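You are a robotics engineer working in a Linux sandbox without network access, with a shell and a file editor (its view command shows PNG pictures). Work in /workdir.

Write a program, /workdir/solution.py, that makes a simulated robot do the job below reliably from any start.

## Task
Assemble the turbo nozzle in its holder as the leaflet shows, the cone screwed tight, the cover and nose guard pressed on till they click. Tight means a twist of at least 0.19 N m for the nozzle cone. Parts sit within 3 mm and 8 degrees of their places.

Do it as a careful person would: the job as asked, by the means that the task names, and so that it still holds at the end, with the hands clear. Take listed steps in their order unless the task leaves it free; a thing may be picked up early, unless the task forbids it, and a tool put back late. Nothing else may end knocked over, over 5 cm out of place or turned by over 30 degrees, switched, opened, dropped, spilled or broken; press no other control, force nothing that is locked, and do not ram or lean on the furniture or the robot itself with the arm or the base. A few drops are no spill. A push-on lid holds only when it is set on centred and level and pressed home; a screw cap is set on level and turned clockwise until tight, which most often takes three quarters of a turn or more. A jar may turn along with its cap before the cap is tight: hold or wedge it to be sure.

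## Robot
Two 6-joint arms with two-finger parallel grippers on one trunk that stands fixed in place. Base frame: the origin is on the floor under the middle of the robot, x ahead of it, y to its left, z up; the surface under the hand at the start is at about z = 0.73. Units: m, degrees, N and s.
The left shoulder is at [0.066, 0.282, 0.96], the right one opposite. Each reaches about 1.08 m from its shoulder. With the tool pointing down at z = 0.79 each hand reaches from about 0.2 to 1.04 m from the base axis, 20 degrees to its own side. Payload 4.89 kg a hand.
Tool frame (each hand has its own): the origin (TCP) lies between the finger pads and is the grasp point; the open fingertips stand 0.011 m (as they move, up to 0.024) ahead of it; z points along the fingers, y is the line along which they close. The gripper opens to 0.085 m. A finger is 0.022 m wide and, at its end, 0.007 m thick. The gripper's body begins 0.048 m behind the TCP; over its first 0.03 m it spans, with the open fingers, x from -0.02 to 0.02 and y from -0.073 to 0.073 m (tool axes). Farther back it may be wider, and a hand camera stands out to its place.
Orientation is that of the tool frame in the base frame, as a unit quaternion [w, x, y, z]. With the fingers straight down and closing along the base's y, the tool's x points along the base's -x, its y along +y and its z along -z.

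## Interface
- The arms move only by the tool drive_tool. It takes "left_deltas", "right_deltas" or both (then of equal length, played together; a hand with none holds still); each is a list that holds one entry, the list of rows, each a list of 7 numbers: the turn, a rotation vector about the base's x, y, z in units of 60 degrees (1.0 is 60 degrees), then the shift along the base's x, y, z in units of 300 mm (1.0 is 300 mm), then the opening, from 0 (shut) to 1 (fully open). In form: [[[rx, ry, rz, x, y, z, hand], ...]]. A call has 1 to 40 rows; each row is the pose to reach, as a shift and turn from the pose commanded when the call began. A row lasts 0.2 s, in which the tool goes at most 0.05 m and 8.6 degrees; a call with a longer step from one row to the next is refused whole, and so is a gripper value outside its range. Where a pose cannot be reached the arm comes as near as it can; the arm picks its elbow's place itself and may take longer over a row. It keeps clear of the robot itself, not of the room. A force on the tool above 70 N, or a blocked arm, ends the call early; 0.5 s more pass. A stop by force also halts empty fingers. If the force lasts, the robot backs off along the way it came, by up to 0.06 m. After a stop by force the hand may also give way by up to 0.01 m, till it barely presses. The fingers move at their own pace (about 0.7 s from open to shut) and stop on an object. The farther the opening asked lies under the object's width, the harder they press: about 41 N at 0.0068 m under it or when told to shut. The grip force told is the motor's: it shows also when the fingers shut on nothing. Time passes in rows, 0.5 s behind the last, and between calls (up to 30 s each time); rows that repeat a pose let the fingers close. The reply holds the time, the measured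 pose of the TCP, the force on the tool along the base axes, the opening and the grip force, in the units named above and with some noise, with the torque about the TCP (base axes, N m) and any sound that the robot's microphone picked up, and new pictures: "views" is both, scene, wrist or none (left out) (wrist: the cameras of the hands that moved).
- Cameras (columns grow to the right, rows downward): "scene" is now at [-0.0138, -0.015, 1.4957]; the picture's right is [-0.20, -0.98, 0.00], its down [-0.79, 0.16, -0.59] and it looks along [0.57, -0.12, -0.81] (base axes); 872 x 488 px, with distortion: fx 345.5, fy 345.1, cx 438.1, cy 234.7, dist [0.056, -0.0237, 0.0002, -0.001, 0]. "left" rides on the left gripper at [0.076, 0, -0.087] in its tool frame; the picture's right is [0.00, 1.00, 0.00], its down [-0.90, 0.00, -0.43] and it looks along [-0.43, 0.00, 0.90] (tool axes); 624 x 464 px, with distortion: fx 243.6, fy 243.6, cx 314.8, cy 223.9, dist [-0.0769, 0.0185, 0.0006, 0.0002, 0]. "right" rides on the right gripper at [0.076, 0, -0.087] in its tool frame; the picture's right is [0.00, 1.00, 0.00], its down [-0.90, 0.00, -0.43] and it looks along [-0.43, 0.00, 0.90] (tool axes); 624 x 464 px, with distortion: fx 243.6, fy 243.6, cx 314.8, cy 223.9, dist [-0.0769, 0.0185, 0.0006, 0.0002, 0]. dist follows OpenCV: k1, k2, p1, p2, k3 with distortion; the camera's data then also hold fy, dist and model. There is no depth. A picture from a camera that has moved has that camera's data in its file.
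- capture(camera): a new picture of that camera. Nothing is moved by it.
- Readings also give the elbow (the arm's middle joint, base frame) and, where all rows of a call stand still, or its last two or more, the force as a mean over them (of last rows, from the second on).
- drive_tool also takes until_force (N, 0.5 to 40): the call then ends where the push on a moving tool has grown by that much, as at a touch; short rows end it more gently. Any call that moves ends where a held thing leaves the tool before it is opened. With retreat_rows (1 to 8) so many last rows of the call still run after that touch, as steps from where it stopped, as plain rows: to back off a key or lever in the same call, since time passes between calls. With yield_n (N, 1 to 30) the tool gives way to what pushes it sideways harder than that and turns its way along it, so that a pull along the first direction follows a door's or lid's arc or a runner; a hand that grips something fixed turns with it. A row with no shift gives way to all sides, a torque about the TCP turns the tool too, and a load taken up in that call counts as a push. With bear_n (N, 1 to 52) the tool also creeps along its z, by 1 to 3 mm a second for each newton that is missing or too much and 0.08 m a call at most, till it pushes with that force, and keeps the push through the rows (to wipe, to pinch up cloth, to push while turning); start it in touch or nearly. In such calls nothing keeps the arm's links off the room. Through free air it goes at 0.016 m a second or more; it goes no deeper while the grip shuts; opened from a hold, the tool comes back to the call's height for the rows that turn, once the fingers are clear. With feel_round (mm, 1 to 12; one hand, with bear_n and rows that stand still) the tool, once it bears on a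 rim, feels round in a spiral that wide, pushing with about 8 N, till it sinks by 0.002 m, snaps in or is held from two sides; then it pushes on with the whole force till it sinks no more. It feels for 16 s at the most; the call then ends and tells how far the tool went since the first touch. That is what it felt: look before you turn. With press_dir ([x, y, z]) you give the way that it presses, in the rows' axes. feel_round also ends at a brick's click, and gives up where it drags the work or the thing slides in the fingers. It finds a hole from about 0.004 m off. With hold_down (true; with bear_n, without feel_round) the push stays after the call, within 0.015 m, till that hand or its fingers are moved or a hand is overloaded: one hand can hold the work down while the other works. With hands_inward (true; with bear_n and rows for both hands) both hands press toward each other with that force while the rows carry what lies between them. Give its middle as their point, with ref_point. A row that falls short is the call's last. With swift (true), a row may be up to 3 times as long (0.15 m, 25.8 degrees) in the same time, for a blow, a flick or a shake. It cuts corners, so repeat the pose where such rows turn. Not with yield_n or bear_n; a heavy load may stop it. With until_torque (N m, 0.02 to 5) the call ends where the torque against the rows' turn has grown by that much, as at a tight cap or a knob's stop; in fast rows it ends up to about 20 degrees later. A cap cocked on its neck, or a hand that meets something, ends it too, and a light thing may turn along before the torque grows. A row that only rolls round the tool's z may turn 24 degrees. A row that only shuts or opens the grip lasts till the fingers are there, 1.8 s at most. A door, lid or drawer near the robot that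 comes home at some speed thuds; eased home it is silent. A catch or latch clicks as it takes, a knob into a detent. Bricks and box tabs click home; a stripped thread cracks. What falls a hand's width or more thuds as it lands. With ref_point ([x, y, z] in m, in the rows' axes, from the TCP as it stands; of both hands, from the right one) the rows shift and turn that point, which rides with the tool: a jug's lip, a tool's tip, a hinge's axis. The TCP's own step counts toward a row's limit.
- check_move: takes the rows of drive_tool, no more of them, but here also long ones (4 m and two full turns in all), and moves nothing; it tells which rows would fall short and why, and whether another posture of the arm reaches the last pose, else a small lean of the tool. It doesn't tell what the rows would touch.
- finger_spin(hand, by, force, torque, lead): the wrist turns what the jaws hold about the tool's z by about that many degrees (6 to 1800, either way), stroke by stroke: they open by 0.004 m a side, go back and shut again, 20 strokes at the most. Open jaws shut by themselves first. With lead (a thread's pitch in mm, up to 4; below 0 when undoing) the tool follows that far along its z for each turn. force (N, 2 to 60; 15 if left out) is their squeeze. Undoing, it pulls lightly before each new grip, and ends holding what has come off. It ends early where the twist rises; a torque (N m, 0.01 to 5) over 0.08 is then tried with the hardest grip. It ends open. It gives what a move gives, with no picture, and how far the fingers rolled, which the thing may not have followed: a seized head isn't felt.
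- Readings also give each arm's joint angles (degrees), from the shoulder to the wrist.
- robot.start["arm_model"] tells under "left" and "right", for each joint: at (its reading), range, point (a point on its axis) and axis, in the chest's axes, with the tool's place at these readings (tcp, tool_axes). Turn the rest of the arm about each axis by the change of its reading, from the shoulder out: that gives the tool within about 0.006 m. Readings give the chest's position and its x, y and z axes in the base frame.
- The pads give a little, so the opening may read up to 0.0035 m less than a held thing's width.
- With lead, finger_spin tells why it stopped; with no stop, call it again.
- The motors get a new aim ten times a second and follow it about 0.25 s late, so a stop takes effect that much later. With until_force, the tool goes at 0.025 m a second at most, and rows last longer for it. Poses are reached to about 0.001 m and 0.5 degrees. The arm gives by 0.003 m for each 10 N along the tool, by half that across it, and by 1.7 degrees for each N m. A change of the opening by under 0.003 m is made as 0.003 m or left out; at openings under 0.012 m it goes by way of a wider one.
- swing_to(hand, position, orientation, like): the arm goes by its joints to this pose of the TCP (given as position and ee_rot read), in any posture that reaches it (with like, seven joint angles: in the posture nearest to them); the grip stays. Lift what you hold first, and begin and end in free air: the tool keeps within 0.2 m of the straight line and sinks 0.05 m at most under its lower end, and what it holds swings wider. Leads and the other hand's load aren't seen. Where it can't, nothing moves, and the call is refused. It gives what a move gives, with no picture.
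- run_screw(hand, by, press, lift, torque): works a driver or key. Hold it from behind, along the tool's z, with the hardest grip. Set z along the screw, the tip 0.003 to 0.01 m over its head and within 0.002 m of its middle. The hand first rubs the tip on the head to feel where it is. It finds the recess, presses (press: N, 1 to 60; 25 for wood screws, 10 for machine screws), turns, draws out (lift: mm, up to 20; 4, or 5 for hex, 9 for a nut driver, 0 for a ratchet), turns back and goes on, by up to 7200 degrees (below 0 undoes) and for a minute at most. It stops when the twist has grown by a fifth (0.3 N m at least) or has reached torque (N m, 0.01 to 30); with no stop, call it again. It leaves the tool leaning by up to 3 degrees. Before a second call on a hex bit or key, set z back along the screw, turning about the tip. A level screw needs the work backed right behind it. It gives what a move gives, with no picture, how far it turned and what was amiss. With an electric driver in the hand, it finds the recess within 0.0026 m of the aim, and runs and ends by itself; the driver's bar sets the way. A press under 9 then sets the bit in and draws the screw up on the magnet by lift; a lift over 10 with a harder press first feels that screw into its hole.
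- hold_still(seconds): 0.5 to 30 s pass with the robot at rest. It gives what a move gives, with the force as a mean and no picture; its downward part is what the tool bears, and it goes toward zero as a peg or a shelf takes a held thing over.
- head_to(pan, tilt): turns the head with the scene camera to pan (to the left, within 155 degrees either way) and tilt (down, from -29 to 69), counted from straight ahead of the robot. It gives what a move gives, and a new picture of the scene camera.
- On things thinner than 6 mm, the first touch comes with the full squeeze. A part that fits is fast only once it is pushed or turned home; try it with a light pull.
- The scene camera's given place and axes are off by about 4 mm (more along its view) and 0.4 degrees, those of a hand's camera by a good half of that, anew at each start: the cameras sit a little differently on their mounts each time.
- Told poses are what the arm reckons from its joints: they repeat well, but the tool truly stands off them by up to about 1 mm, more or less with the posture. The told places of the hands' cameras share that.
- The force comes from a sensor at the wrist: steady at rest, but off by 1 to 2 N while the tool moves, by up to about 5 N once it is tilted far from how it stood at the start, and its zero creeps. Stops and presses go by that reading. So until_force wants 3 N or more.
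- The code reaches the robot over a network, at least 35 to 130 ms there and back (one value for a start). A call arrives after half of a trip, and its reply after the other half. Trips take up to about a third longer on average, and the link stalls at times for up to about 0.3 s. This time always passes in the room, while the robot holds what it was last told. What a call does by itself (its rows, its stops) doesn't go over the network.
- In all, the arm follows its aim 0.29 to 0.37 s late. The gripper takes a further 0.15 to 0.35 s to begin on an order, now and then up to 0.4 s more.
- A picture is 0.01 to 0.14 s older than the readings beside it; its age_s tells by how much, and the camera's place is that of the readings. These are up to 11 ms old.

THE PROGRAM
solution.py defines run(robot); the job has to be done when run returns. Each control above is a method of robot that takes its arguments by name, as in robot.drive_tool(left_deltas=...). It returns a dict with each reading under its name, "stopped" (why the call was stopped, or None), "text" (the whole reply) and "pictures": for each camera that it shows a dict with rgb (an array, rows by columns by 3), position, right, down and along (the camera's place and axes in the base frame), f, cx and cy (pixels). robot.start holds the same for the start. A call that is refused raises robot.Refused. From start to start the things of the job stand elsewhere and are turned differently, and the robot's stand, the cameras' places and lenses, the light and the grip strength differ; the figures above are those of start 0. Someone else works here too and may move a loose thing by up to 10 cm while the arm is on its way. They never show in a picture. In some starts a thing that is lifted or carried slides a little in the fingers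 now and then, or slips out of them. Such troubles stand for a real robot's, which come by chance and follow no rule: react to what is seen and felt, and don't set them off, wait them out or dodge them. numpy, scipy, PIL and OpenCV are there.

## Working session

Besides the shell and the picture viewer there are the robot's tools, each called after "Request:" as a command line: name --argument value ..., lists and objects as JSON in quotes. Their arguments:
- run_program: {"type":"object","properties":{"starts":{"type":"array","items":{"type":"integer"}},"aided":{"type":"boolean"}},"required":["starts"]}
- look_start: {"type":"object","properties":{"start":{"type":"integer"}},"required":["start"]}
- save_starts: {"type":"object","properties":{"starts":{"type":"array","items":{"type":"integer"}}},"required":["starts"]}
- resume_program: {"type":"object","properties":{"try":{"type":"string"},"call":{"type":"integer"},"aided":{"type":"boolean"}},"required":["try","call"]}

Start 0 reads:
time_s: 0.0
left_position: [0.7038, 0.3155, 1.0014]
left_ee_rot: [0.0, 0.0, 1.0, -0.001]
left_force: [0.0, 0.0, 0.0]
left_torque: [0.0, 0.0, 0.0]
left_opening: 0.0851
left_grasp_force: 0.1
left_joint angles: [-2.7, 22.4, 0.0, 83.9, 106.3, 89.9, -2.7]
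left_elbow: [0.2221, 0.421, 1.3528]
right_position: [0.5637, -0.2423, 1.0422]
right_ee_rot: [-0.001, -0.001, 1.0, 0.001]
right_force: [0.0, 0.0, 0.0]
right_torque: [0.0, 0.0, 0.0]
right_opening: 0.0851
right_grasp_force: 0.1
right_joint angles: [4.9, 5.1, 0.0, 99.5, 104.6, 89.9, 4.8]
right_elbow: [0.0969, -0.41, 1.3831]
chest position: [-0.0, -0.0001, 0.9599]
chest axes: [[1.0, 0.0, 0.0], [0.0, 1.0, 0.0], [0.0, 0.0, 1.0]]
head pan, tilt: [-11.7, 54.1]
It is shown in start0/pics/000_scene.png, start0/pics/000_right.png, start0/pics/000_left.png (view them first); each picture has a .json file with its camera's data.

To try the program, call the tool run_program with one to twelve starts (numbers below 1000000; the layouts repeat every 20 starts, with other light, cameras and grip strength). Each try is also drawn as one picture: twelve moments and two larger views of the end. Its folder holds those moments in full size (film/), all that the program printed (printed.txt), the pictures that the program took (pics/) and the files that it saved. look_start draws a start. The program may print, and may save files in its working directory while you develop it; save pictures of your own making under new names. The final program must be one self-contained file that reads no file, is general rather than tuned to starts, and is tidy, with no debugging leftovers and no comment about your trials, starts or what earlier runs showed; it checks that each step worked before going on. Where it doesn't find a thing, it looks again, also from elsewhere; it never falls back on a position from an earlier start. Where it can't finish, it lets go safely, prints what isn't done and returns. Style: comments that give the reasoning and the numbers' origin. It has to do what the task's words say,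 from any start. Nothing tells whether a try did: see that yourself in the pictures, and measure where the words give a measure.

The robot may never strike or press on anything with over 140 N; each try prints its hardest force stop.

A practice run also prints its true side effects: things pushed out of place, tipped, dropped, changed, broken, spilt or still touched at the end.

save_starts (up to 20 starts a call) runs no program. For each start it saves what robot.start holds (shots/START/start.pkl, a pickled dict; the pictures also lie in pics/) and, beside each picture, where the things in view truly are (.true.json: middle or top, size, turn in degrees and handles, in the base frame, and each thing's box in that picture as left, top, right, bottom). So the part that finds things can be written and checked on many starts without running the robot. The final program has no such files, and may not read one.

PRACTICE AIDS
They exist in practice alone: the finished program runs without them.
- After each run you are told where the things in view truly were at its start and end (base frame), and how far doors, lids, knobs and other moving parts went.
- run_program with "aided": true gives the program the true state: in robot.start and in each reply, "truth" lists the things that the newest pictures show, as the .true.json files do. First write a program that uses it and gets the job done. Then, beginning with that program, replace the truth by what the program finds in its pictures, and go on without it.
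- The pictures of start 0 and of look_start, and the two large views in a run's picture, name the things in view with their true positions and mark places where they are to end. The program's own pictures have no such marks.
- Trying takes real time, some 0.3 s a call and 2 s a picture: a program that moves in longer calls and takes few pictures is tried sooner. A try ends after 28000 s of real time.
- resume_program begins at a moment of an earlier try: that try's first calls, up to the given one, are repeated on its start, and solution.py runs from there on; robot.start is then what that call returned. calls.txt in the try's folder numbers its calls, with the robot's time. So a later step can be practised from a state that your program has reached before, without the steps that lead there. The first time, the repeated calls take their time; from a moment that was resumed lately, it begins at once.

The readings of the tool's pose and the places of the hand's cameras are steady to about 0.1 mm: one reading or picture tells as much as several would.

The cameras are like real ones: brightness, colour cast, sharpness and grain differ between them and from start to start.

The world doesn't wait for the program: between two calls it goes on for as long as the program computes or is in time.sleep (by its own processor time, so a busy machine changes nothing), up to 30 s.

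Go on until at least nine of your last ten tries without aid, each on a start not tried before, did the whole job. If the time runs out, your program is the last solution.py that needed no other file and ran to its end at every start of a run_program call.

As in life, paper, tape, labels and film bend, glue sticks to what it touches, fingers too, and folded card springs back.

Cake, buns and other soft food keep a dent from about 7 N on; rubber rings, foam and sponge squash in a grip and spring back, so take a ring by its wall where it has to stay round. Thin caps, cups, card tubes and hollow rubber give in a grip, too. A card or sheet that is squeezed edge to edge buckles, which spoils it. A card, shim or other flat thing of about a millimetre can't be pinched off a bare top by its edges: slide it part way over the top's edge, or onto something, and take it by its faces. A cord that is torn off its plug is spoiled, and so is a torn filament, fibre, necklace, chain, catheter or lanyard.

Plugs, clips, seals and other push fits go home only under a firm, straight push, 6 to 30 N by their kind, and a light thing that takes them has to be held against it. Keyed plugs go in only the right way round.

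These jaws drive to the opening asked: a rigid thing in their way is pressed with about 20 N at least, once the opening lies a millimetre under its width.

```bash
cd /workdir && ls -laR . | head -50 && cat start0/pics/*.json; nproc; python3 -V; python3 -c "import cv2, scipy, numpy; print(cv2.__version__, scipy.__version__, numpy.__version__)"
```

```text
.:
total 16
drwxr-xr-x  4 agent agent 4096 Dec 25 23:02 .
drwxr-xr-x 22 root  root  4096 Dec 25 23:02 ..
drwxr-xr-x  2 agent agent 4096 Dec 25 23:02 pics
drwxr-xr-x  3 agent agent 4096 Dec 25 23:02 start0

./pics:
total 8
drwxr-xr-x 2 agent agent 4096 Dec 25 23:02 .
drwxr-xr-x 4 agent agent 4096 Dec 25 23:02 ..

./start0:
total 12
drwxr-xr-x 3 agent agent 4096 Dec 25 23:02 .
drwxr-xr-x 4 agent agent 4096 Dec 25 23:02 ..
drwxr-xr-x 2 agent agent 4096 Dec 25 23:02 pics

./start0/pics:
total 1336
drwxr-xr-x 2 agent agent   4096 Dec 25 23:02 .
drwxr-xr-x 3 agent agent   4096 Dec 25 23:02 ..
-rw-r--r-- 1 agent agent    273 Jan  1  1970 000_left.json
-rw-r--r-- 1 agent agent 373683 Jan  1  1970 000_left.png
-rw-r--r-- 1 agent agent    272 Jan  1  1970 000_right.json
-rw-r--r-- 1 agent agent 390346 Jan  1  1970 000_right.png
-rw-r--r-- 1 agent agent    275 Jan  1  1970 000_scene.json
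-rw-r--r-- 1 agent agent 576554 Jan  1  1970 000_scene.png
{"position": [0.6283, 0.3166, 1.0893], "right": [-0.0007, 1.0, -0.0013], "down": [0.903, 0.0012, 0.4296], "along": [0.4296, -0.0008, -0.903], "f": 243.6, "cx": 314.8, "cy": 223.9, "fy": 243.6, "dist": [-0.0769, 0.0185, 0.0006, 0.0002, 0], "model": "radial", "age_s": 0.103}{"position": [0.489, -0.2429, 1.129], "right": [-0.0023, 1.0, 0.0019], "down": [0.9036, 0.0012, 0.4284], "along": [0.4284, 0.0027, -0.9036], "f": 243.6, "cx": 314.8, "cy": 223.9, "fy": 243.6, "dist": [-0.0769, 0.0185, 0.0006, 0.0002, 0], "model": "radial", "age_s": 0.121}{"position": [-0.0138, -0.015, 1.4957], "right": [-0.2032, -0.9791, 0.0], "down": [-0.7932, 0.1646, -0.5863], "along": [0.5741, -0.1191, -0.8101], "f": 345.5, "cx": 438.1, "cy": 234.7, "fy": 345.1, "dist": [0.056, -0.0237, 0.0002, -0.001, 0], "model": "radial", "age_s": 0.1}2
Python 3.13.15
4.12.0 1.16.1 2.3.5
```

View /workdir/start0/pics/000_scene.png

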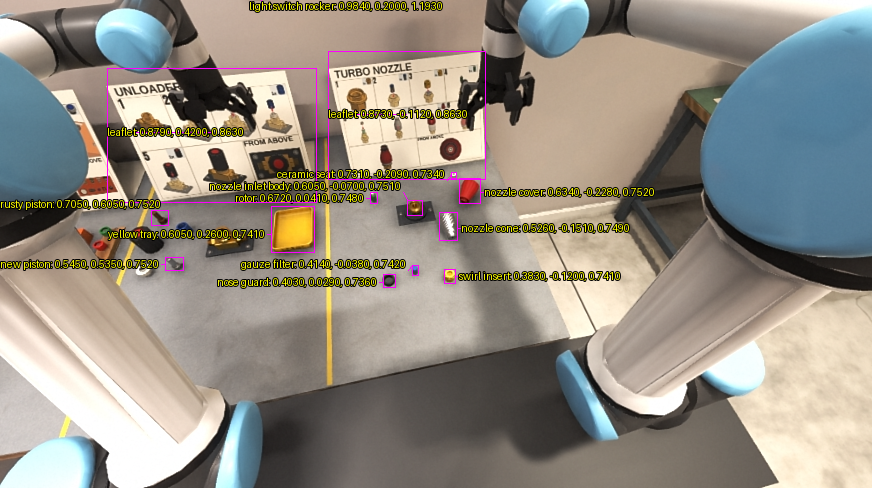

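View /workdir/start0/pics/000_right.png

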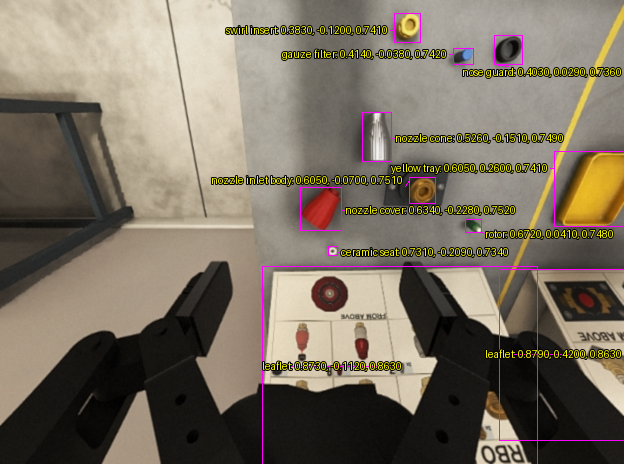

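View /workdir/start0/pics/000_left.png

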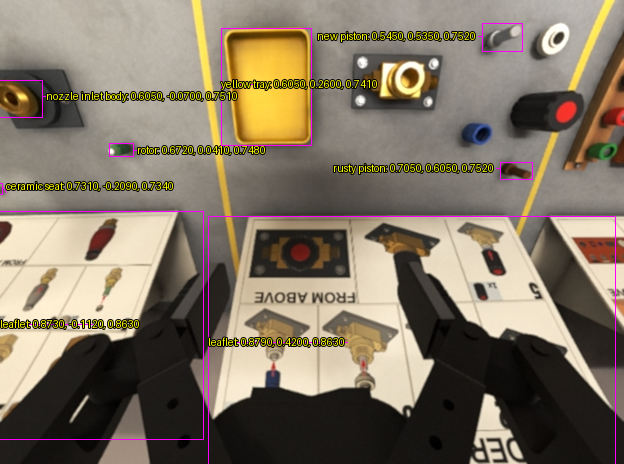

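Request:
save_starts --starts '[0,1,2,3,4,5,6,7,8,9,10,11,12,13,14,15,16,17,18,19]'

```text
shots/0: start.pkl, pics/000_scene.true.json, pics/000_right.true.json, pics/000_left.true.json
shots/1: start.pkl, pics/000_scene.true.json, pics/000_right.true.json, pics/000_left.true.json
shots/2: start.pkl, pics/000_scene.true.json, pics/000_right.true.json, pics/000_left.true.json
shots/3: start.pkl, pics/000_scene.true.json, pics/000_right.true.json, pics/000_left.true.json
shots/4: start.pkl, pics/000_scene.true.json, pics/000_right.true.json, pics/000_left.true.json
shots/5: start.pkl, pics/000_scene.true.json, pics/000_right.true.json, pics/000_left.true.json
shots/6: start.pkl, pics/000_scene.true.json, pics/000_right.true.json, pics/000_left.true.json
shots/7: start.pkl, pics/000_scene.true.json, pics/000_right.true.json, pics/000_left.true.json
shots/8: start.pkl, pics/000_scene.true.json, pics/000_right.true.json, pics/000_left.true.json
shots/9: start.pkl, pics/000_scene.true.json, pics/000_right.true.json, pics/000_left.true.json
shots/10: start.pkl, pics/000_scene.true.json, pics/000_right.true.json, pics/000_left.true.json
shots/11: start.pkl, pics/000_scene.true.json, pics/000_right.true.json, pics/000_left.true.json
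shots/12: start.pkl, pics/000_scene.true.json, pics/000_right.true.json, pics/000_left.true.json
shots/13: start.pkl, pics/000_scene.true.json, pics/000_right.true.json, pics/000_left.true.json
shots/14: start.pkl, pics/000_scene.true.json, pics/000_right.true.json, pics/000_left.true.json
shots/15: start.pkl, pics/000_scene.true.json, pics/000_right.true.json, pics/000_left.true.json
shots/16: start.pkl, pics/000_scene.true.json, pics/000_right.true.json, pics/000_left.true.json
shots/17: start.pkl, pics/000_scene.true.json, pics/000_right.true.json, pics/000_left.true.json
shots/18: start.pkl, pics/000_scene.true.json, pics/000_right.true.json, pics/000_left.true.json
shots/19: start.pkl, pics/000_scene.true.json, pics/000_right.true.json, pics/000_left.true.json
```

```bash
cd /workdir && ls shots/0 shots/0/pics && cat shots/0/pics/000_scene.true.json && python3 -c "
import pickle
d=pickle.load(open('shots/0/start.pkl','rb'))
for k,v in d.items():
    if k=='pictures':
        for c,p in v.items(): print(c,{a:(b if a!='rgb' else b.shape) for a,b in p.items()})
    else: print(k,repr(v))
"
```

```text
shots/0:
pics
start.pkl

shots/0/pics:
000_left.json
000_left.png
000_left.true.json
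000_right.json
000_right.png
000_right.true.json
000_scene.json
000_scene.png
000_scene.true.json
{"time_s": 0.0, "things": [{"name": "gauze filter", "centre": [0.414, -0.038, 0.742], "size": [0.014, 0.014, 0.025], "yaw": -161.0, "tilt": 0, "foot_top_z": [0.73, 0.755], "box": [412, 265, 418, 275]}, {"name": "swirl insert", "centre": [0.383, -0.12, 0.741], "size": [0.026, 0.026, 0.023], "yaw": 163.0, "tilt": 0, "foot_top_z": [0.73, 0.753], "box": [444, 269, 455, 283]}, {"name": "rotor", "centre": [0.672, 0.041, 0.748], "size": [0.016, 0.016, 0.037], "yaw": -49.0, "tilt": 0, "foot_top_z": [0.73, 0.767], "box": [370, 192, 377, 203]}, {"name": "ceramic seat", "centre": [0.731, -0.209, 0.734], "size": [0.016, 0.016, 0.009], "yaw": 115.0, "tilt": 0, "foot_top_z": [0.73, 0.739], "box": [451, 172, 456, 178]}, {"name": "nozzle cone", "centre": [0.526, -0.151, 0.749], "size": [0.042, 0.042, 0.067], "yaw": -177.0, "tilt": 102, "foot_top_z": [0.722, 0.777], "box": [439, 212, 457, 240]}, {"name": "nozzle cover", "centre": [0.634, -0.228, 0.752], "size": [0.05, 0.05, 0.065], "yaw": 144.0, "tilt": 102, "foot_top_z": [0.721, 0.783], "box": [459, 178, 480, 203]}, {"name": "nose guard", "centre": [0.403, 0.029, 0.736], "size": [0.03, 0.03, 0.013], "yaw": -118.0, "tilt": 0, "foot_top_z": [0.73, 0.743], "box": [383, 274, 395, 287]}, {"name": "leaflet", "centre": [0.879, 0.42, 0.863], "size": [0.42, 0.193, 0.265], "yaw": -90.0, "tilt": 0, "foot_top_z": [0.73, 0.995], "box": [107, 68, 316, 202]}, {"name": "yellow tray", "centre": [0.605, 0.26, 0.741], "size": [0.1, 0.13, 0.022], "yaw": -90.0, "tilt": 0, "foot_top_z": [0.73, 0.752], "box": [271, 206, 314, 252]}, {"name": "nozzle inlet body", "centre": [0.605, -0.07, 0.751], "size": [0.042, 0.042, 0.035], "yaw": -90.0, "tilt": 0, "foot_top_z":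 [0.734, 0.769], "box": [407, 200, 422, 215]}, {"name": "light switch rocker", "centre": [0.984, 0.2, 1.193], "handles": [[0.984, 0.2, 1.173]], "moves": "turns", "axis": [0.0, -1.0, 0.0], "pivot": [0.985, 0.2, 1.193], "now": 7.0, "shut_open": [-7.0, 7.0], "box": [249, -24, 273, -13]}, {"name": "new piston", "centre": [0.545, 0.535, 0.752], "size": [0.018, 0.018, 0.044], "yaw": -90.0, "tilt": 0, "foot_top_z": [0.73, 0.774], "box": [165, 257, 183, 270]}, {"name": "rusty piston", "centre": [0.705, 0.605, 0.752], "size": [0.018, 0.018, 0.044], "yaw": -90.0, "tilt": 0, "foot_top_z": [0.73, 0.774], "box": [151, 210, 168, 225]}, {"name": "leaflet", "centre": [0.873, -0.112, 0.863], "size": [0.42, 0.193, 0.265], "yaw": -89.0, "tilt": 0, "foot_top_z": [0.73, 0.995], "box": [328, 51, 485, 179]}]}stopped None
text 'time_s: 0.0\nleft_position: [0.7038, 0.3155, 1.0014]\nleft_ee_rot: [0.0, 0.0, 1.0, -0.001]\nleft_force: [0.0, 0.0, 0.0]\nleft_torque: [0.0, 0.0, 0.0]\nleft_opening: 0.0851\nleft_grasp_force: 0.1\nleft_joint angles: [-2.7, 22.4, 0.0, 83.9, 106.3, 89.9, -2.7]\nleft_elbow: [0.2221, 0.421, 1.3528]\nright_position: [0.5637, -0.2423, 1.0422]\nright_ee_rot: [-0.001, -0.001, 1.0, 0.001]\nright_force: [0.0, 0.0, 0.0]\nright_torque: [0.0, 0.0, 0.0]\nright_opening: 0.0851\nright_grasp_force: 0.1\nright_joint angles: [4.9, 5.1, 0.0, 99.5, 104.6, 89.9, 4.8]\nright_elbow: [0.0969, -0.41, 1.3831]\nchest position: [-0.0, -0.0001, 0.9599]\nchest axes: [[1.0, 0.0, 0.0], [0.0, 1.0, 0.0], [0.0, 0.0, 1.0]]\nhead pan, tilt: [-11.7, 54.1]'
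time_s 0.0
left_position [0.7038, 0.3155, 1.0014]
left_ee_rot [0.0, 0.0, 1.0, -0.001]
left_force [0.0, 0.0, 0.0]
left_torque [0.0, 0.0, 0.0]
left_opening 0.0851
left_grasp_force 0.1
left_joint angles [-2.7, 22.4, 0.0, 83.9, 106.3, 89.9, -2.7]
left_elbow [0.2221, 0.421, 1.3528]
right_position [0.5637, -0.2423, 1.0422]
right_ee_rot [-0.001, -0.001, 1.0, 0.001]
right_force [0.0, 0.0, 0.0]
right_torque [0.0, 0.0, 0.0]
right_opening 0.0851
right_grasp_force 0.1
right_joint angles [4.9, 5.1, 0.0, 99.5, 104.6, 89.9, 4.8]
right_elbow [0.0969, -0.41, 1.3831]
chest position [-0.0, -0.0001, 0.9599]
chest axes [[1.0, 0.0, 0.0], [0.0, 1.0, 0.0], [0.0, 0.0, 1.0]]
head pan, tilt [-11.7, 54.1]
scene {'position': array([-0.0138, -0.015 ,  1.4957]), 'right': array([-0.2032, -0.9791,  0.    ]), 'down': array([-0.7932,  0.1646, -0.5863]), 'along': array([ 0.5741, -0.1191, -0.8101]), 'f': 345.5, 'cx': 438.1, 'cy': 234.7, 'fy': 345.1, 'dist': array([ 0.056 , -0.0237,  0.0002, -0.001 ,  0.    ]), 'model': 'radial', 'age_s': 0.1, 'rgb': (488, 872, 3)}
right {'position': array([ 0.489 , -0.2429,  1.129 ]), 'right': array([-0.0023,  1.    ,  0.0019]), 'down': array([0.9036, 0.0012, 0.4284]), 'along': array([ 0.4284,  0.0027, -0.9036]), 'f': 243.6, 'cx': 314.8, 'cy': 223.9, 'fy': 243.6, 'dist': array([-0.0769,  0.0185,  0.0006,  0.0002,  0.    ]), 'model': 'radial', 'age_s': 0.121, 'rgb': (464, 624, 3)}
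left {'position': array([0.6283, 0.3166, 1.0893]), 'right': array([-7.0e-04,  1.0e+00, -1.3e-03]), 'down': array([0.903 , 0.0012, 0.4296]), 'along': array([ 4.296e-01, -8.000e-04, -9.030e-01]), 'f': 243.6, 'cx': 314.8, 'cy': 223.9, 'fy': 243.6, 'dist': array([-0.0769,  0.0185,  0.0006,  0.0002,  0.    ]), 'model': 'radial', 'age_s': 0.103, 'rgb': (464, 624, 3)}
arm_model {'left': {'at': [-2.66, 22.38, 0.0, 83.87, 106.26, 89.94, -2.65], 'range': [[-170.0, 170.0], [-95.0, 112.0], [0.0, 0.0], [2.0, 164.0], [-66.0, 273.0], [-170.0, 170.0], [-175.0, 175.0]], 'point': [[0.06, 0.42, 0.0], [0.0664, 0.2821, 0.0], [0.0664, 0.2821, 0.0], [0.222, 0.4205, 0.393], [0.5979, 0.4379, 0.2832], [0.6038, 0.3111, 0.2832], [0.7037, 0.3156, 0.1832]], 'axis': [[0.0, 0.0, -1.0], [-0.0463, 0.9989, 0.0], [0.0, 0.0, 0.0], [-0.0463, 0.9989, 0.0], [0.0463, -0.9989, 0.0], [0.9989, 0.0463, 0.0001], [-0.0002, 0.0011, 1.0]], 'slides': [False, False, False, False, False, False, False], 'tcp': [0.7037, 0.3154, 0.0412], 'tool_axes': [[-1.0, 0.0, -0.0002], [0.0, 1.0, -0.0011], [0.0002, -0.0011, -1.0]]}, 'right': {'at': [4.86, 5.13, 0.0, 99.51, 104.59, 89.88, 4.77], 'range': [[-170.0, 170.0], [-95.0, 112.0], [0.0, 0.0], [2.0, 164.0], [-66.0, 273.0], [-170.0, 170.0], [-175.0, 175.0]], 'point': [[0.06, -0.42, 0.0], [0.0483, -0.2825, 0.0], [0.0483, -0.2825, 0.0], [0.0973, -0.4098, 0.4233], [0.4752, -0.3777, 0.3242], [0.4644, -0.2512, 0.3242], [0.564, -0.2425, 0.2242]], 'axis': [[0.0, 0.0, 1.0], [-0.0847, 0.9964, 0.0], [0.0, 0.0, 0.0], [-0.0847, 0.9964, 0.0], [0.0847, -0.9964, 0.0], [-0.9964, -0.0847, 0.0008], [-0.001, 0.002, -1.0]], 'slides': [False, False, False, False, False, False, False], 'tcp': [0.5638, -0.2422, 0.0821], 'tool_axes': [[-1.0, -0.0016, 0.001], [-0.0016, 1.0, 0.002], [-0.001, 0.002, -1.0]]}}
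```

```bash
cd /workdir && python3 -c "
import json,pickle,numpy as np
for s in range(20):
    T={}
    for c in ['scene','left','right']:
        for t in json.load(open(f'shots/{s}/pics/000_{c}.true.json'))['things']:
            k=t['name']
            if k=='leaflet': k+=str(t['centre'])
            T.setdefault(k,t)
    d=pickle.load(open(f'shots/{s}/start.pkl','rb'))
    print('---',s,d['left_position'],d['right_position'],d['head pan, tilt'],d['chest position'], d['left_ee_rot'],d['right_ee_rot'])
    for k,t in T.items():
        print('   ',k,t['centre'],t.get('size'),t.get('yaw'),t.get('tilt'),t.get('foot_top_z'))
" | head -330
```

```text
--- 0 [0.7038, 0.3155, 1.0014] [0.5637, -0.2423, 1.0422] [-11.7, 54.1] [-0.0, -0.0001, 0.9599] [0.0, 0.0, 1.0, -0.001] [-0.001, -0.001, 1.0, 0.001]
    gauze filter [0.414, -0.038, 0.742] [0.014, 0.014, 0.025] -161.0 0 [0.73, 0.755]
    swirl insert [0.383, -0.12, 0.741] [0.026, 0.026, 0.023] 163.0 0 [0.73, 0.753]
    rotor [0.672, 0.041, 0.748] [0.016, 0.016, 0.037] -49.0 0 [0.73, 0.767]
    ceramic seat [0.731, -0.209, 0.734] [0.016, 0.016, 0.009] 115.0 0 [0.73, 0.739]
    nozzle cone [0.526, -0.151, 0.749] [0.042, 0.042, 0.067] -177.0 102 [0.722, 0.777]
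    nozzle cover [0.634, -0.228, 0.752] [0.05, 0.05, 0.065] 144.0 102 [0.721, 0.783]
    nose guard [0.403, 0.029, 0.736] [0.03, 0.03, 0.013] -118.0 0 [0.73, 0.743]
    leaflet[0.879, 0.42, 0.863] [0.879, 0.42, 0.863] [0.42, 0.193, 0.265] -90.0 0 [0.73, 0.995]
    yellow tray [0.605, 0.26, 0.741] [0.1, 0.13, 0.022] -90.0 0 [0.73, 0.752]
    nozzle inlet body [0.605, -0.07, 0.751] [0.042, 0.042, 0.035] -90.0 0 [0.734, 0.769]
    light switch rocker [0.984, 0.2, 1.193] None None None None
    new piston [0.545, 0.535, 0.752] [0.018, 0.018, 0.044] -90.0 0 [0.73, 0.774]
    rusty piston [0.705, 0.605, 0.752] [0.018, 0.018, 0.044] -90.0 0 [0.73, 0.774]
    leaflet[0.873, -0.112, 0.863] [0.873, -0.112, 0.863] [0.42, 0.193, 0.265] -89.0 0 [0.73, 0.995]
--- 1 [0.5381, 0.1564, 1.0803] [0.6106, -0.2713, 0.9974] [-4.7, 50.6] [-0.0, 0.0, 0.9599] [0.0, 0.0, 1.0, 0.0] [0.0, 0.0, 1.0, 0.0]
    gauze filter [0.585, 0.086, 0.742] [0.014, 0.014, 0.025] -64.0 0 [0.73, 0.755]
    swirl insert [0.753, 0.158, 0.741] [0.026, 0.026, 0.023] 135.0 0 [0.73, 0.753]
    rotor [0.603, -0.105, 0.748] [0.016, 0.016, 0.037] 156.0 0 [0.73, 0.767]
    ceramic seat [0.594, -0.182, 0.734] [0.016, 0.016, 0.009] -34.0 0 [0.73, 0.739]
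    nozzle cone [0.658, 0.115, 0.749] [0.042, 0.042, 0.067] 49.0 102 [0.722, 0.777]
    nozzle cover [0.663, -0.243, 0.752] [0.05, 0.05, 0.065] 179.0 102 [0.721, 0.783]
    nose guard [0.528, -0.176, 0.736] [0.03, 0.03, 0.013] 102.0 0 [0.73, 0.743]
    nozzle inlet body [0.655, -0.02, 0.751] [0.042, 0.042, 0.035] -90.0 0 [0.734, 0.769]
    yellow tray [0.655, 0.31, 0.741] [0.1, 0.13, 0.022] -90.0 0 [0.73, 0.752]
    leaflet[0.929, -0.02, 0.863] [0.929, -0.02, 0.863] [0.42, 0.193, 0.265] -90.0 0 [0.73, 0.995]
--- 2 [0.5348, 0.1675, 1.0631] [0.6553, -0.3833, 1.078] [7.0, 49.5] [0.0001, 0.0, 0.9601] [0.0, -0.001, 1.0, 0.001] [0.0, -0.001, 1.0, -0.001]
    gauze filter [0.571, -0.115, 0.742] [0.014, 0.014, 0.025] 155.0 0 [0.73, 0.755]
    swirl insert [0.552, 0.056, 0.741] [0.026, 0.026, 0.023] 172.0 0 [0.73, 0.753]
    rotor [0.776, -0.078, 0.748] [0.016, 0.016, 0.037] -65.0 0 [0.73, 0.767]
    ceramic seat [0.652, 0.083, 0.734] [0.016, 0.016, 0.009] 21.0 0 [0.73, 0.739]
    nozzle cone [0.697, 0.199, 0.749] [0.042, 0.042, 0.067] -54.0 102 [0.722, 0.777]
    nozzle cover [0.751, 0.042, 0.752] [0.05, 0.05, 0.065] 122.0 102 [0.721, 0.783]
    nose guard [0.559, -0.164, 0.736] [0.03, 0.03, 0.013] -130.0 0 [0.73, 0.743]
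    yellow tray [0.655, 0.31, 0.741] [0.1, 0.13, 0.022] -90.0 0 [0.73, 0.752]
    nozzle inlet body [0.655, -0.02, 0.751] [0.042, 0.042, 0.035] -90.0 0 [0.734, 0.769]
--- 3 [0.5506, 0.1038, 1.0193] [0.485, -0.3677, 1.0066] [-18.6, 51.8] [0.0001, 0.0001, 0.96] [0.0, -0.001, 1.0, 0.0] [-0.001, 0.0, 1.0, 0.001]
    gauze filter [0.516, -0.2, 0.742] [0.014, 0.014, 0.025] 157.0 0 [0.73, 0.755]
    swirl insert [0.643, -0.057, 0.741] [0.026, 0.026, 0.023] 97.0 0 [0.73, 0.753]
    rotor [0.633, -0.142, 0.748] [0.016, 0.016, 0.037] 40.0 0 [0.73, 0.767]
    ceramic seat [0.688, 0.015, 0.734] [0.016, 0.016, 0.009] -58.0 0 [0.73, 0.739]
    nozzle cone [0.561, -0.128, 0.749] [0.042, 0.042, 0.067] 33.0 102 [0.722, 0.777]
    nozzle cover [0.599, -0.245, 0.752] [0.05, 0.05, 0.065] 87.0 102 [0.721, 0.783]
    nose guard [0.788, -0.028, 0.736] [0.03, 0.03, 0.013] 72.0 0 [0.73, 0.743]
    yellow tray [0.705, 0.21, 0.741] [0.1, 0.13, 0.022] -90.0 0 [0.73, 0.752]
    nozzle inlet body [0.705, -0.12, 0.751] [0.042, 0.042, 0.035] -90.0 0 [0.734, 0.769]
--- 4 [0.5962, 0.2893, 1.0695] [0.6692, -0.2399, 1.0412] [-2.7, 48.2] [-0.0001, -0.0, 0.96] [0.0, 0.0, 1.0, 0.0] [0.0, 0.0, 1.0, 0.0]
    gauze filter [0.564, 0.078, 0.742] [0.014, 0.014, 0.025] 29.0 0 [0.73, 0.755]
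    swirl insert [0.65, -0.055, 0.741] [0.026, 0.026, 0.023] 82.0 0 [0.73, 0.753]
    rotor [0.655, 0.135, 0.748] [0.016, 0.016, 0.037] -106.0 0 [0.73, 0.767]
    ceramic seat [0.607, 0.127, 0.734] [0.016, 0.016, 0.009] 169.0 0 [0.73, 0.739]
    nozzle cone [0.806, 0.11, 0.749] [0.042, 0.042, 0.067] -114.0 102 [0.722, 0.777]
    nozzle cover [0.665, -0.176, 0.752] [0.05, 0.05, 0.065] 127.0 102 [0.721, 0.783]
    nose guard [0.749, -0.06, 0.736] [0.03, 0.03, 0.013] 172.0 0 [0.73, 0.743]
    yellow tray [0.705, 0.36, 0.741] [0.1, 0.13, 0.022] -90.0 0 [0.73, 0.752]
    nozzle inlet body [0.705, 0.03, 0.751] [0.042, 0.042, 0.035] -90.0 0 [0.734, 0.769]
--- 5 [0.5227, 0.2026, 1.0432] [0.5849, -0.3606, 1.0499] [-7.1, 46.4] [-0.0, -0.0001, 0.9599] [0.0, 0.0, 1.0, 0.0] [0.0, 0.0, 1.0, 0.0]
    gauze filter [0.655, -0.058, 0.742] [0.014, 0.014, 0.025] 125.0 0 [0.73, 0.755]
    swirl insert [0.858, 0.141, 0.741] [0.026, 0.026, 0.023] 38.0 0 [0.73, 0.753]
    rotor [0.587, 0.002, 0.748] [0.016, 0.016, 0.037] 7.0 0 [0.73, 0.767]
    ceramic seat [0.794, 0.12, 0.734] [0.016, 0.016, 0.009] -178.0 0 [0.73, 0.739]
    nozzle cone [0.83, -0.142, 0.749] [0.042, 0.042, 0.067] -110.0 102 [0.722, 0.777]
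    nozzle cover [0.821, -0.283, 0.752] [0.05, 0.05, 0.065] -76.0 102 [0.721, 0.783]
    nose guard [0.624, -0.134, 0.736] [0.03, 0.03, 0.013] 69.0 0 [0.73, 0.743]
    yellow tray [0.755, 0.26, 0.741] [0.1, 0.13, 0.022] -90.0 0 [0.73, 0.752]
--- 6 [0.6359, 0.2139, 1.0799] [0.5663, -0.3141, 1.0375] [-0.9, 55.3] [-0.0001, -0.0001, 0.96] [0.0, 0.0, 1.0, 0.0] [0.0, 0.0, 1.0, 0.0]
    gauze filter [0.691, 0.112, 0.742] [0.014, 0.014, 0.025] -71.0 0 [0.73, 0.755]
    swirl insert [0.666, -0.065, 0.741] [0.026, 0.026, 0.023] 57.0 0 [0.73, 0.753]
    rotor [0.505, -0.305, 0.748] [0.016, 0.016, 0.037] 64.0 0 [0.73, 0.767]
    ceramic seat [0.364, -0.099, 0.734] [0.016, 0.016, 0.009] -67.0 0 [0.73, 0.739]
    nozzle cone [0.428, 0.065, 0.749] [0.042, 0.042, 0.067] -122.0 102 [0.722, 0.777]
    nozzle cover [0.616, -0.27, 0.752] [0.05, 0.05, 0.065] -48.0 102 [0.721, 0.783]
    nose guard [0.506, -0.149, 0.736] [0.03, 0.03, 0.013] 31.0 0 [0.73, 0.743]
    yellow tray [0.605, 0.21, 0.741] [0.1, 0.13, 0.022] -90.0 0 [0.73, 0.752]
    nozzle inlet body [0.605, -0.12, 0.751] [0.042, 0.042, 0.035] -90.0 0 [0.734, 0.769]
    leaflet[0.879, 0.37, 0.863] [0.879, 0.37, 0.863] [0.42, 0.193, 0.265] -90.0 0 [0.73, 0.995]
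    leaflet[0.879, -0.12, 0.863] [0.879, -0.12, 0.863] [0.42, 0.193, 0.265] -90.0 0 [0.73, 0.995]
    new piston [0.545, 0.485, 0.752] [0.018, 0.018, 0.044] -90.0 0 [0.73, 0.774]
--- 7 [0.5279, 0.1895, 1.0799] [0.5281, -0.1872, 1.033] [-0.7, 45.7] [-0.0001, 0.0, 0.9601] [0.0, 0.0, 1.0, 0.0] [0.0, 0.0, 1.0, 0.0]
    gauze filter [0.637, 0.067, 0.742] [0.014, 0.014, 0.025] 172.0 0 [0.73, 0.755]
    swirl insert [0.841, 0.019, 0.741] [0.026, 0.026, 0.023] -86.0 0 [0.73, 0.753]
    rotor [0.756, 0.208, 0.748] [0.016, 0.016, 0.037] 153.0 0 [0.73, 0.767]
    ceramic seat [0.675, -0.005, 0.734] [0.016, 0.016, 0.009] -41.0 0 [0.73, 0.739]
    nozzle cone [0.724, -0.141, 0.749] [0.042, 0.042, 0.067] -28.0 102 [0.722, 0.777]
    nozzle cover [0.793, 0.085, 0.752] [0.05, 0.05, 0.065] -37.0 102 [0.721, 0.783]
    nose guard [0.857, -0.034, 0.736] [0.03, 0.03, 0.013] 80.0 0 [0.73, 0.743]
    nozzle inlet body [0.755, -0.02, 0.751] [0.042, 0.042, 0.035] -90.0 0 [0.734, 0.769]
    yellow tray [0.755, 0.31, 0.741] [0.1, 0.13, 0.022] -90.0 0 [0.73, 0.752]
--- 8 [0.6755, 0.2427, 1.0179] [0.5726, -0.2559, 1.0793] [-6.9, 51.4] [0.0, -0.0002, 0.9601] [0.0, 0.0, 1.0, 0.0] [-0.001, 0.0, 1.0, 0.0]
    gauze filter [0.749, 0.066, 0.742] [0.014, 0.014, 0.025] 138.0 0 [0.73, 0.755]
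    swirl insert [0.833, -0.079, 0.741] [0.026, 0.026, 0.023] 154.0 0 [0.73, 0.753]
    rotor [0.803, 0.146, 0.748] [0.016, 0.016, 0.037] 110.0 0 [0.73, 0.767]
    ceramic seat [0.707, -0.187, 0.734] [0.016, 0.016, 0.009] -5.0 0 [0.73, 0.739]
    nozzle cone [0.658, -0.143, 0.749] [0.042, 0.042, 0.067] -95.0 102 [0.722, 0.777]
    nozzle cover [0.506, -0.017, 0.752] [0.05, 0.05, 0.065] 78.0 102 [0.721, 0.783]
    nose guard [0.597, -0.002, 0.736] [0.03, 0.03, 0.013] -89.0 0 [0.73, 0.743]
    nozzle inlet body [0.732, -0.053, 0.751] [0.042, 0.042, 0.035] -135.0 0 [0.734, 0.769]
    yellow tray [0.965, 0.18, 0.741] [0.1, 0.13, 0.022] -135.0 0 [0.73, 0.752]
    leaflet[0.911, -0.239, 0.863] [0.911, -0.239, 0.863] [0.42, 0.193, 0.265] -136.0 0 [0.73, 0.995]
--- 9 [0.5454, 0.2327, 1.0818] [0.5275, -0.1876, 1.0096] [-4.2, 46.8] [0.0, -0.0001, 0.9599] [0.0, 0.0, 1.0, 0.0] [0.0, 0.0, 1.0, 0.001]
    gauze filter [0.803, 0.131, 0.742] [0.014, 0.014, 0.025] -116.0 0 [0.73, 0.755]
    swirl insert [0.722, -0.065, 0.741] [0.026, 0.026, 0.023] 35.0 0 [0.73, 0.753]
    rotor [0.631, -0.073, 0.748] [0.016, 0.016, 0.037] -65.0 0 [0.73, 0.767]
    ceramic seat [0.577, -0.076, 0.734] [0.016, 0.016, 0.009] -14.0 0 [0.73, 0.739]
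    nozzle cone [0.887, 0.072, 0.749] [0.042, 0.042, 0.067] 131.0 102 [0.722, 0.777]
    nozzle cover [0.714, -0.151, 0.752] [0.05, 0.05, 0.065] -40.0 102 [0.721, 0.783]
    nose guard [0.654, -0.028, 0.736] [0.03, 0.03, 0.013] -136.0 0 [0.73, 0.743]
    nozzle inlet body [0.803, 0.018, 0.751] [0.042, 0.042, 0.035] -135.0 0 [0.734, 0.769]
--- 10 [0.5298, 0.1832, 1.0572] [0.6452, -0.4162, 1.0811] [-9.8, 45.7] [-0.0, 0.0001, 0.9599] [0.0, 0.0, 1.0, 0.0] [0.0, 0.0, 1.0, 0.0]
    gauze filter [0.614, -0.101, 0.742] [0.014, 0.014, 0.025] -134.0 0 [0.73, 0.755]
    swirl insert [0.847, -0.131, 0.741] [0.026, 0.026, 0.023] 155.0 0 [0.73, 0.753]
    rotor [0.619, -0.152, 0.748] [0.016, 0.016, 0.037] -90.0 0 [0.73, 0.767]
    ceramic seat [0.769, -0.098, 0.734] [0.016, 0.016, 0.009] 59.0 0 [0.73, 0.739]
    nozzle cone [0.684, 0.073, 0.749] [0.042, 0.042, 0.067] 62.0 102 [0.722, 0.777]
    nozzle cover [0.705, -0.218, 0.752] [0.05, 0.05, 0.065] -78.0 102 [0.721, 0.783]
    nose guard [0.837, -0.303, 0.736] [0.03, 0.03, 0.013] -147.0 0 [0.73, 0.743]
    yellow tray [0.705, 0.26, 0.741] [0.1, 0.13, 0.022] -90.0 0 [0.73, 0.752]
    nozzle inlet body [0.705, -0.07, 0.751] [0.042, 0.042, 0.035] -90.0 0 [0.734, 0.769]
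--- 11 [0.6343, 0.3646, 1.0527] [0.5214, -0.2061, 1.0681] [1.6, 51.7] [0.0, 0.0001, 0.96] [0.0, 0.0, 1.0, 0.0] [0.0, 0.0, 1.0, 0.0]
    gauze filter [0.483, -0.055, 0.742] [0.014, 0.014, 0.025] -84.0 0 [0.73, 0.755]
    swirl insert [0.698, 0.03, 0.741] [0.026, 0.026, 0.023] 154.0 0 [0.73, 0.753]
    rotor [0.707, 0.175, 0.748] [0.016, 0.016, 0.037] 65.0 0 [0.73, 0.767]
    ceramic seat [0.535, 0.023, 0.734] [0.016, 0.016, 0.009] 155.0 0 [0.73, 0.739]
    nozzle cone [0.578, 0.197, 0.749] [0.042, 0.042, 0.067] -176.0 102 [0.722, 0.777]
    nozzle cover [0.612, -0.2, 0.752] [0.05, 0.05, 0.065] 20.0 102 [0.721, 0.783]
    nose guard [0.714, -0.167, 0.736] [0.03, 0.03, 0.013] -45.0 0 [0.73, 0.743]
    yellow tray [0.605, 0.36, 0.741] [0.1, 0.13, 0.022] -90.0 0 [0.73, 0.752]
    leaflet[0.879, 0.52, 0.863] [0.879, 0.52, 0.863] [0.42, 0.193, 0.265] -90.0 0 [0.73, 0.995]
    light switch rocker [0.984, 0.3, 1.193] None None None None
    nozzle inlet body [0.605, 0.03, 0.751] [0.042, 0.042, 0.035] -90.0 0 [0.734, 0.769]
    new piston [0.545, 0.635, 0.752] [0.018, 0.018, 0.044] -90.0 0 [0.73, 0.774]
--- 12 [0.6967, 0.3056, 1.0508] [0.6001, -0.2317, 0.9982] [-3.8, 46.8] [-0.0001, -0.0002, 0.9597] [-0.001, 0.001, 1.0, -0.001] [0.0, 0.0, 1.0, 0.0]
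    gauze filter [0.861, 0.168, 0.742] [0.014, 0.014, 0.025] -1.0 0 [0.73, 0.755]
    swirl insert [0.838, -0.073, 0.741] [0.026, 0.026, 0.023] -39.0 0 [0.73, 0.753]
    rotor [0.693, -0.066, 0.748] [0.016, 0.016, 0.037] -169.0 0 [0.73, 0.767]
    ceramic seat [0.581, -0.022, 0.734] [0.016, 0.016, 0.009] 79.0 0 [0.73, 0.739]
    nozzle cone [0.845, 0.061, 0.749] [0.042, 0.042, 0.067] -70.0 102 [0.722, 0.777]
    nozzle cover [0.721, -0.14, 0.752] [0.05, 0.05, 0.065] -12.0 102 [0.721, 0.783]
    nose guard [0.81, -0.2, 0.736] [0.03, 0.03, 0.013] 17.0 0 [0.73, 0.743]
    yellow tray [0.755, 0.31, 0.741] [0.1, 0.13, 0.022] -90.0 0 [0.73, 0.752]
    nozzle inlet body [0.755, -0.02, 0.751] [0.042, 0.042, 0.035] -90.0 0 [0.734, 0.769]
    new piston [0.695, 0.585, 0.752] [0.018, 0.018, 0.044] -90.0 0 [0.73, 0.774]
    leaflet[1.029, 0.47, 0.863] [1.029, 0.47, 0.863] [0.42, 0.193, 0.265] -90.0 0 [0.73, 0.995]
--- 13 [0.5451, 0.1298, 1.0023] [0.6037, -0.3362, 1.0819] [-18.8, 52.8] [0.0, 0.0, 0.9601] [-0.001, 0.0, 1.0, 0.0] [0.0, 0.0, 1.0, 0.0]
    gauze filter [0.691, 0.036, 0.742] [0.014, 0.014, 0.025] -96.0 0 [0.73, 0.755]
    swirl insert [0.441, -0.245, 0.741] [0.026, 0.026, 0.023] 24.0 0 [0.73, 0.753]
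    rotor [0.535, -0.01, 0.748] [0.016, 0.016, 0.037] -114.0 0 [0.73, 0.767]
    ceramic seat [0.636, 0.034, 0.734] [0.016, 0.016, 0.009] -87.0 0 [0.73, 0.739]
    nozzle cone [0.689, -0.11, 0.749] [0.042, 0.042, 0.067] 177.0 102 [0.722, 0.777]
    nozzle cover [0.548, -0.282, 0.752] [0.05, 0.05, 0.065] -111.0 102 [0.721, 0.783]
    nose guard [0.511, -0.085, 0.736] [0.03, 0.03, 0.013] -33.0 0 [0.73, 0.743]
    yellow tray [0.605, 0.21, 0.741] [0.1, 0.13, 0.022] -90.0 0 [0.73, 0.752]
    nozzle inlet body [0.605, -0.12, 0.751] [0.042, 0.042, 0.035] -90.0 0 [0.734, 0.769]
    leaflet[0.855, -0.09, 0.863] [0.855, -0.09, 0.863] [0.42, 0.193, 0.265] -92.0 0 [0.73, 0.995]
    new piston [0.545, 0.485, 0.752] [0.018, 0.018, 0.044] -90.0 0 [0.73, 0.774]
    leaflet[0.879, 0.37, 0.863] [0.879, 0.37, 0.863] [0.42, 0.193, 0.265] -90.0 0 [0.73, 0.995]
--- 14 [0.6057, 0.2276, 1.065] [0.5112, -0.2293, 1.0588] [4.9, 49.2] [0.0001, -0.0001, 0.9601] [0.0, 0.001, 1.0, 0.0] [0.0, 0.0, 1.0, 0.0]
    gauze filter [0.543, 0.014, 0.742] [0.014, 0.014, 0.025] -122.0 0 [0.73, 0.755]
    swirl insert [0.817, 0.11, 0.741] [0.026, 0.026, 0.023] 178.0 0 [0.73, 0.753]
    rotor [0.688, -0.102, 0.748] [0.016, 0.016, 0.037] -51.0 0 [0.73, 0.767]
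    ceramic seat [0.792, -0.13, 0.734] [0.016, 0.016, 0.009] 44.0 0 [0.73, 0.739]
    nozzle cone [0.75, 0.142, 0.749] [0.042, 0.042, 0.067] 31.0 102 [0.722, 0.777]
    nozzle cover [0.798, -0.059, 0.752] [0.05, 0.05, 0.065] -75.0 102 [0.721, 0.783]
    nose guard [0.595, -0.092, 0.736] [0.03, 0.03, 0.013] -71.0 0 [0.73, 0.743]
    yellow tray [0.705, 0.36, 0.741] [0.1, 0.13, 0.022] -90.0 0 [0.73, 0.752]
    nozzle inlet body [0.705, 0.03, 0.751] [0.042, 0.042, 0.035] -90.0 0 [0.734, 0.769]
--- 15 [0.5329, 0.1723, 1.0296] [0.5672, -0.3424, 1.0205] [-4.2, 51.7] [-0.0001, 0.0001, 0.96] [-0.002, 0.0, 1.0, 0.0] [-0.001, 0.001, 1.0, 0.0]
    gauze filter [0.521, -0.08, 0.742] [0.014, 0.014, 0.025] 97.0 0 [0.73, 0.755]
    swirl insert [0.765, 0.12, 0.741] [0.026, 0.026, 0.023] 32.0 0 [0.73, 0.753]
    rotor [0.621, 0.125, 0.748] [0.016, 0.016, 0.037] -106.0 0 [0.73, 0.767]
    ceramic seat [0.769, 0.072, 0.734] [0.016, 0.016, 0.009] 101.0 0 [0.73, 0.739]
    nozzle cone [0.722, -0.064, 0.749] [0.042, 0.042, 0.067] 37.0 102 [0.722, 0.777]
    nozzle cover [0.499, 0.08, 0.752] [0.05, 0.05, 0.065] -109.0 102 [0.721, 0.783]
    nose guard [0.483, -0.143, 0.736] [0.03, 0.03, 0.013] -59.0 0 [0.73, 0.743]
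    nozzle inlet body [0.655, 0.03, 0.751] [0.042, 0.042, 0.035] -90.0 0 [0.734, 0.769]
    yellow tray [0.655, 0.36, 0.741] [0.1, 0.13, 0.022] -90.0 0 [0.73, 0.752]
    leaflet[0.914, 0.053, 0.863] [0.914, 0.053, 0.863] [0.42, 0.193, 0.265] -89.0 0 [0.73, 0.995]
--- 16 [0.647, 0.4057, 0.9933] [0.5158, -0.2199, 1.0862] [0.5, 51.6] [-0.0002, -0.0001, 0.9601] [0.0, 0.0, 1.0, 0.0] [0.0, 0.0, 1.0, 0.001]
    gauze filter [0.509, 0.096, 0.742] [0.014, 0.014, 0.025] -46.0 0 [0.73, 0.755]
    swirl insert [0.615, 0.293, 0.741] [0.026, 0.026, 0.023] 104.0 0 [0.73, 0.753]
    rotor [0.645, -0.008, 0.748] [0.016, 0.016, 0.037] -35.0 0 [0.73, 0.767]
    ceramic seat [0.599, -0.036, 0.734] [0.016, 0.016, 0.009] -7.0 0 [0.73, 0.739]
    nozzle cone [0.694, 0.149, 0.749] [0.042, 0.042, 0.067] 133.0 102 [0.722, 0.777]
    nozzle cover [0.537, -0.028, 0.752] [0.05, 0.05, 0.065] -82.0 102 [0.721, 0.783]
    nose guard [0.643, -0.101, 0.736] [0.03, 0.03, 0.013] 53.0 0 [0.73, 0.743]
    yellow tray [0.605, 0.41, 0.741] [0.1, 0.13, 0.022] -90.0 0 [0.73, 0.752]
    leaflet[0.879, 0.57, 0.863] [0.879, 0.57, 0.863] [0.42, 0.193, 0.265] -90.0 0 [0.73, 0.995]
    new piston [0.545, 0.685, 0.752] [0.018, 0.018, 0.044] -90.0 0 [0.73, 0.774]
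    light switch rocker [0.984, 0.35, 1.193] None None None None
    nozzle inlet body [0.605, 0.08, 0.751] [0.042, 0.042, 0.035] -90.0 0 [0.734, 0.769]
    leaflet[0.867, 0.1, 0.863] [0.867, 0.1, 0.863] [0.42, 0.193, 0.265] -91.0 0 [0.73, 0.995]
    rusty piston [0.705, 0.755, 0.752] [0.018, 0.018, 0.044] -90.0 0 [0.73, 0.774]
--- 17 [0.6143, 0.308, 1.0593] [0.5426, -0.1389, 1.0643] [32.3, 48.0] [0.0, 0.0, 0.9601] [0.0, 0.0, 1.0, 0.0] [-0.001, -0.001, 1.0, -0.001]
    gauze filter [0.581, 0.025, 0.742] [0.014, 0.014, 0.025] -108.0 0 [0.73, 0.755]
    swirl insert [0.578, 0.122, 0.741] [0.026, 0.026, 0.023] 0.0 0 [0.73, 0.753]
    rotor [0.519, 0.159, 0.748] [0.016, 0.016, 0.037] 119.0 0 [0.73, 0.767]
    ceramic seat [0.55, -0.106, 0.734] [0.016, 0.016, 0.009] -120.0 0 [0.73, 0.739]
    nozzle cone [0.76, 0.042, 0.749] [0.042, 0.042, 0.067] 47.0 102 [0.722, 0.777]
    nozzle cover [0.642, 0.195, 0.752] [0.05, 0.05, 0.065] 90.0 102 [0.721, 0.783]
    nose guard [0.464, 0.171, 0.736] [0.03, 0.03, 0.013] 3.0 0 [0.73, 0.743]
    yellow tray [0.655, 0.41, 0.741] [0.1, 0.13, 0.022] -90.0 0 [0.73, 0.752]
    nozzle inlet body [0.655, 0.08, 0.751] [0.042, 0.042, 0.035] -90.0 0 [0.734, 0.769]
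    light switch rocker [1.034, 0.35, 1.193] None None None None
--- 18 [0.542, 0.1432, 1.0467] [0.5835, -0.4245, 0.9854] [-0.4, 52.4] [0.0, 0.0, 0.96] [0.0, -0.001, 1.0, 0.0] [0.0, -0.001, 1.0, 0.001]
    gauze filter [0.709, -0.163, 0.742] [0.014, 0.014, 0.025] 156.0 0 [0.73, 0.755]
    swirl insert [0.669, 0.088, 0.741] [0.026, 0.026, 0.023] -54.0 0 [0.73, 0.753]
    rotor [0.52, -0.15, 0.748] [0.016, 0.016, 0.037] 46.0 0 [0.73, 0.767]
    ceramic seat [0.628, 0.017, 0.734] [0.016, 0.016, 0.009] 90.0 0 [0.73, 0.739]
    nozzle cone [0.598, -0.086, 0.749] [0.042, 0.042, 0.067] -80.0 102 [0.722, 0.777]
    nozzle cover [0.515, -0.001, 0.752] [0.05, 0.05, 0.065] 53.0 102 [0.721, 0.783]
    nose guard [0.663, -0.24, 0.736] [0.03, 0.03, 0.013] 135.0 0 [0.73, 0.743]
    yellow tray [0.655, 0.26, 0.741] [0.1, 0.13, 0.022] -90.0 0 [0.73, 0.752]
    nozzle inlet body [0.655, -0.07, 0.751] [0.042, 0.042, 0.035] -90.0 0 [0.734, 0.769]
    leaflet[0.857, -0.11, 0.863] [0.857, -0.11, 0.863] [0.42, 0.193, 0.265] -92.0 0 [0.73, 0.995]
--- 19 [0.531, 0.18, 1.0743] [0.6907, -0.2799, 1.0432] [0.9, 49.3] [0.0001, 0.0, 0.9601] [0.0, 0.0, 1.0, 0.0] [0.0, 0.0, 1.0, 0.0]
    gauze filter [0.517, -0.002, 0.742] [0.014, 0.014, 0.025] 76.0 0 [0.73, 0.755]
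    swirl insert [0.509, -0.151, 0.741] [0.026, 0.026, 0.023] 97.0 0 [0.73, 0.753]
    rotor [0.608, -0.157, 0.748] [0.016, 0.016, 0.037] -2.0 0 [0.73, 0.767]
    ceramic seat [0.561, -0.192, 0.734] [0.016, 0.016, 0.009] 49.0 0 [0.73, 0.739]
    nozzle cone [0.773, 0.153, 0.749] [0.042, 0.042, 0.067] -94.0 102 [0.722, 0.777]
    nozzle cover [0.769, -0.14, 0.752] [0.05, 0.05, 0.065] 101.0 102 [0.721, 0.783]
    nose guard [0.754, 0.059, 0.736] [0.03, 0.03, 0.013] -31.0 0 [0.73, 0.743]
    yellow tray [0.655, 0.31, 0.741] [0.1, 0.13, 0.022] -90.0 0 [0.73, 0.752]
    nozzle inlet body [0.655, -0.02, 0.751] [0.042, 0.042, 0.035] -90.0 0 [0.734, 0.769]
    leaflet[0.923, 0.031, 0.863] [0.923, 0.031, 0.863] [0.42, 0.193, 0.265] -90.0 0 [0.73, 0.995]
```

```bash
cd /workdir && mkdir -p v && python3 -c "
import cv2,numpy as np
for g in range(0,20,4):
    ims=[cv2.imread(f'shots/{s}/pics/000_scene.png') for s in range(g,g+4)]
    cv2.imwrite(f'v/sc{g}.png',np.vstack([np.hstack(ims[:2]),np.hstack(ims[2:])]))
"
```

```text
(no output)
```

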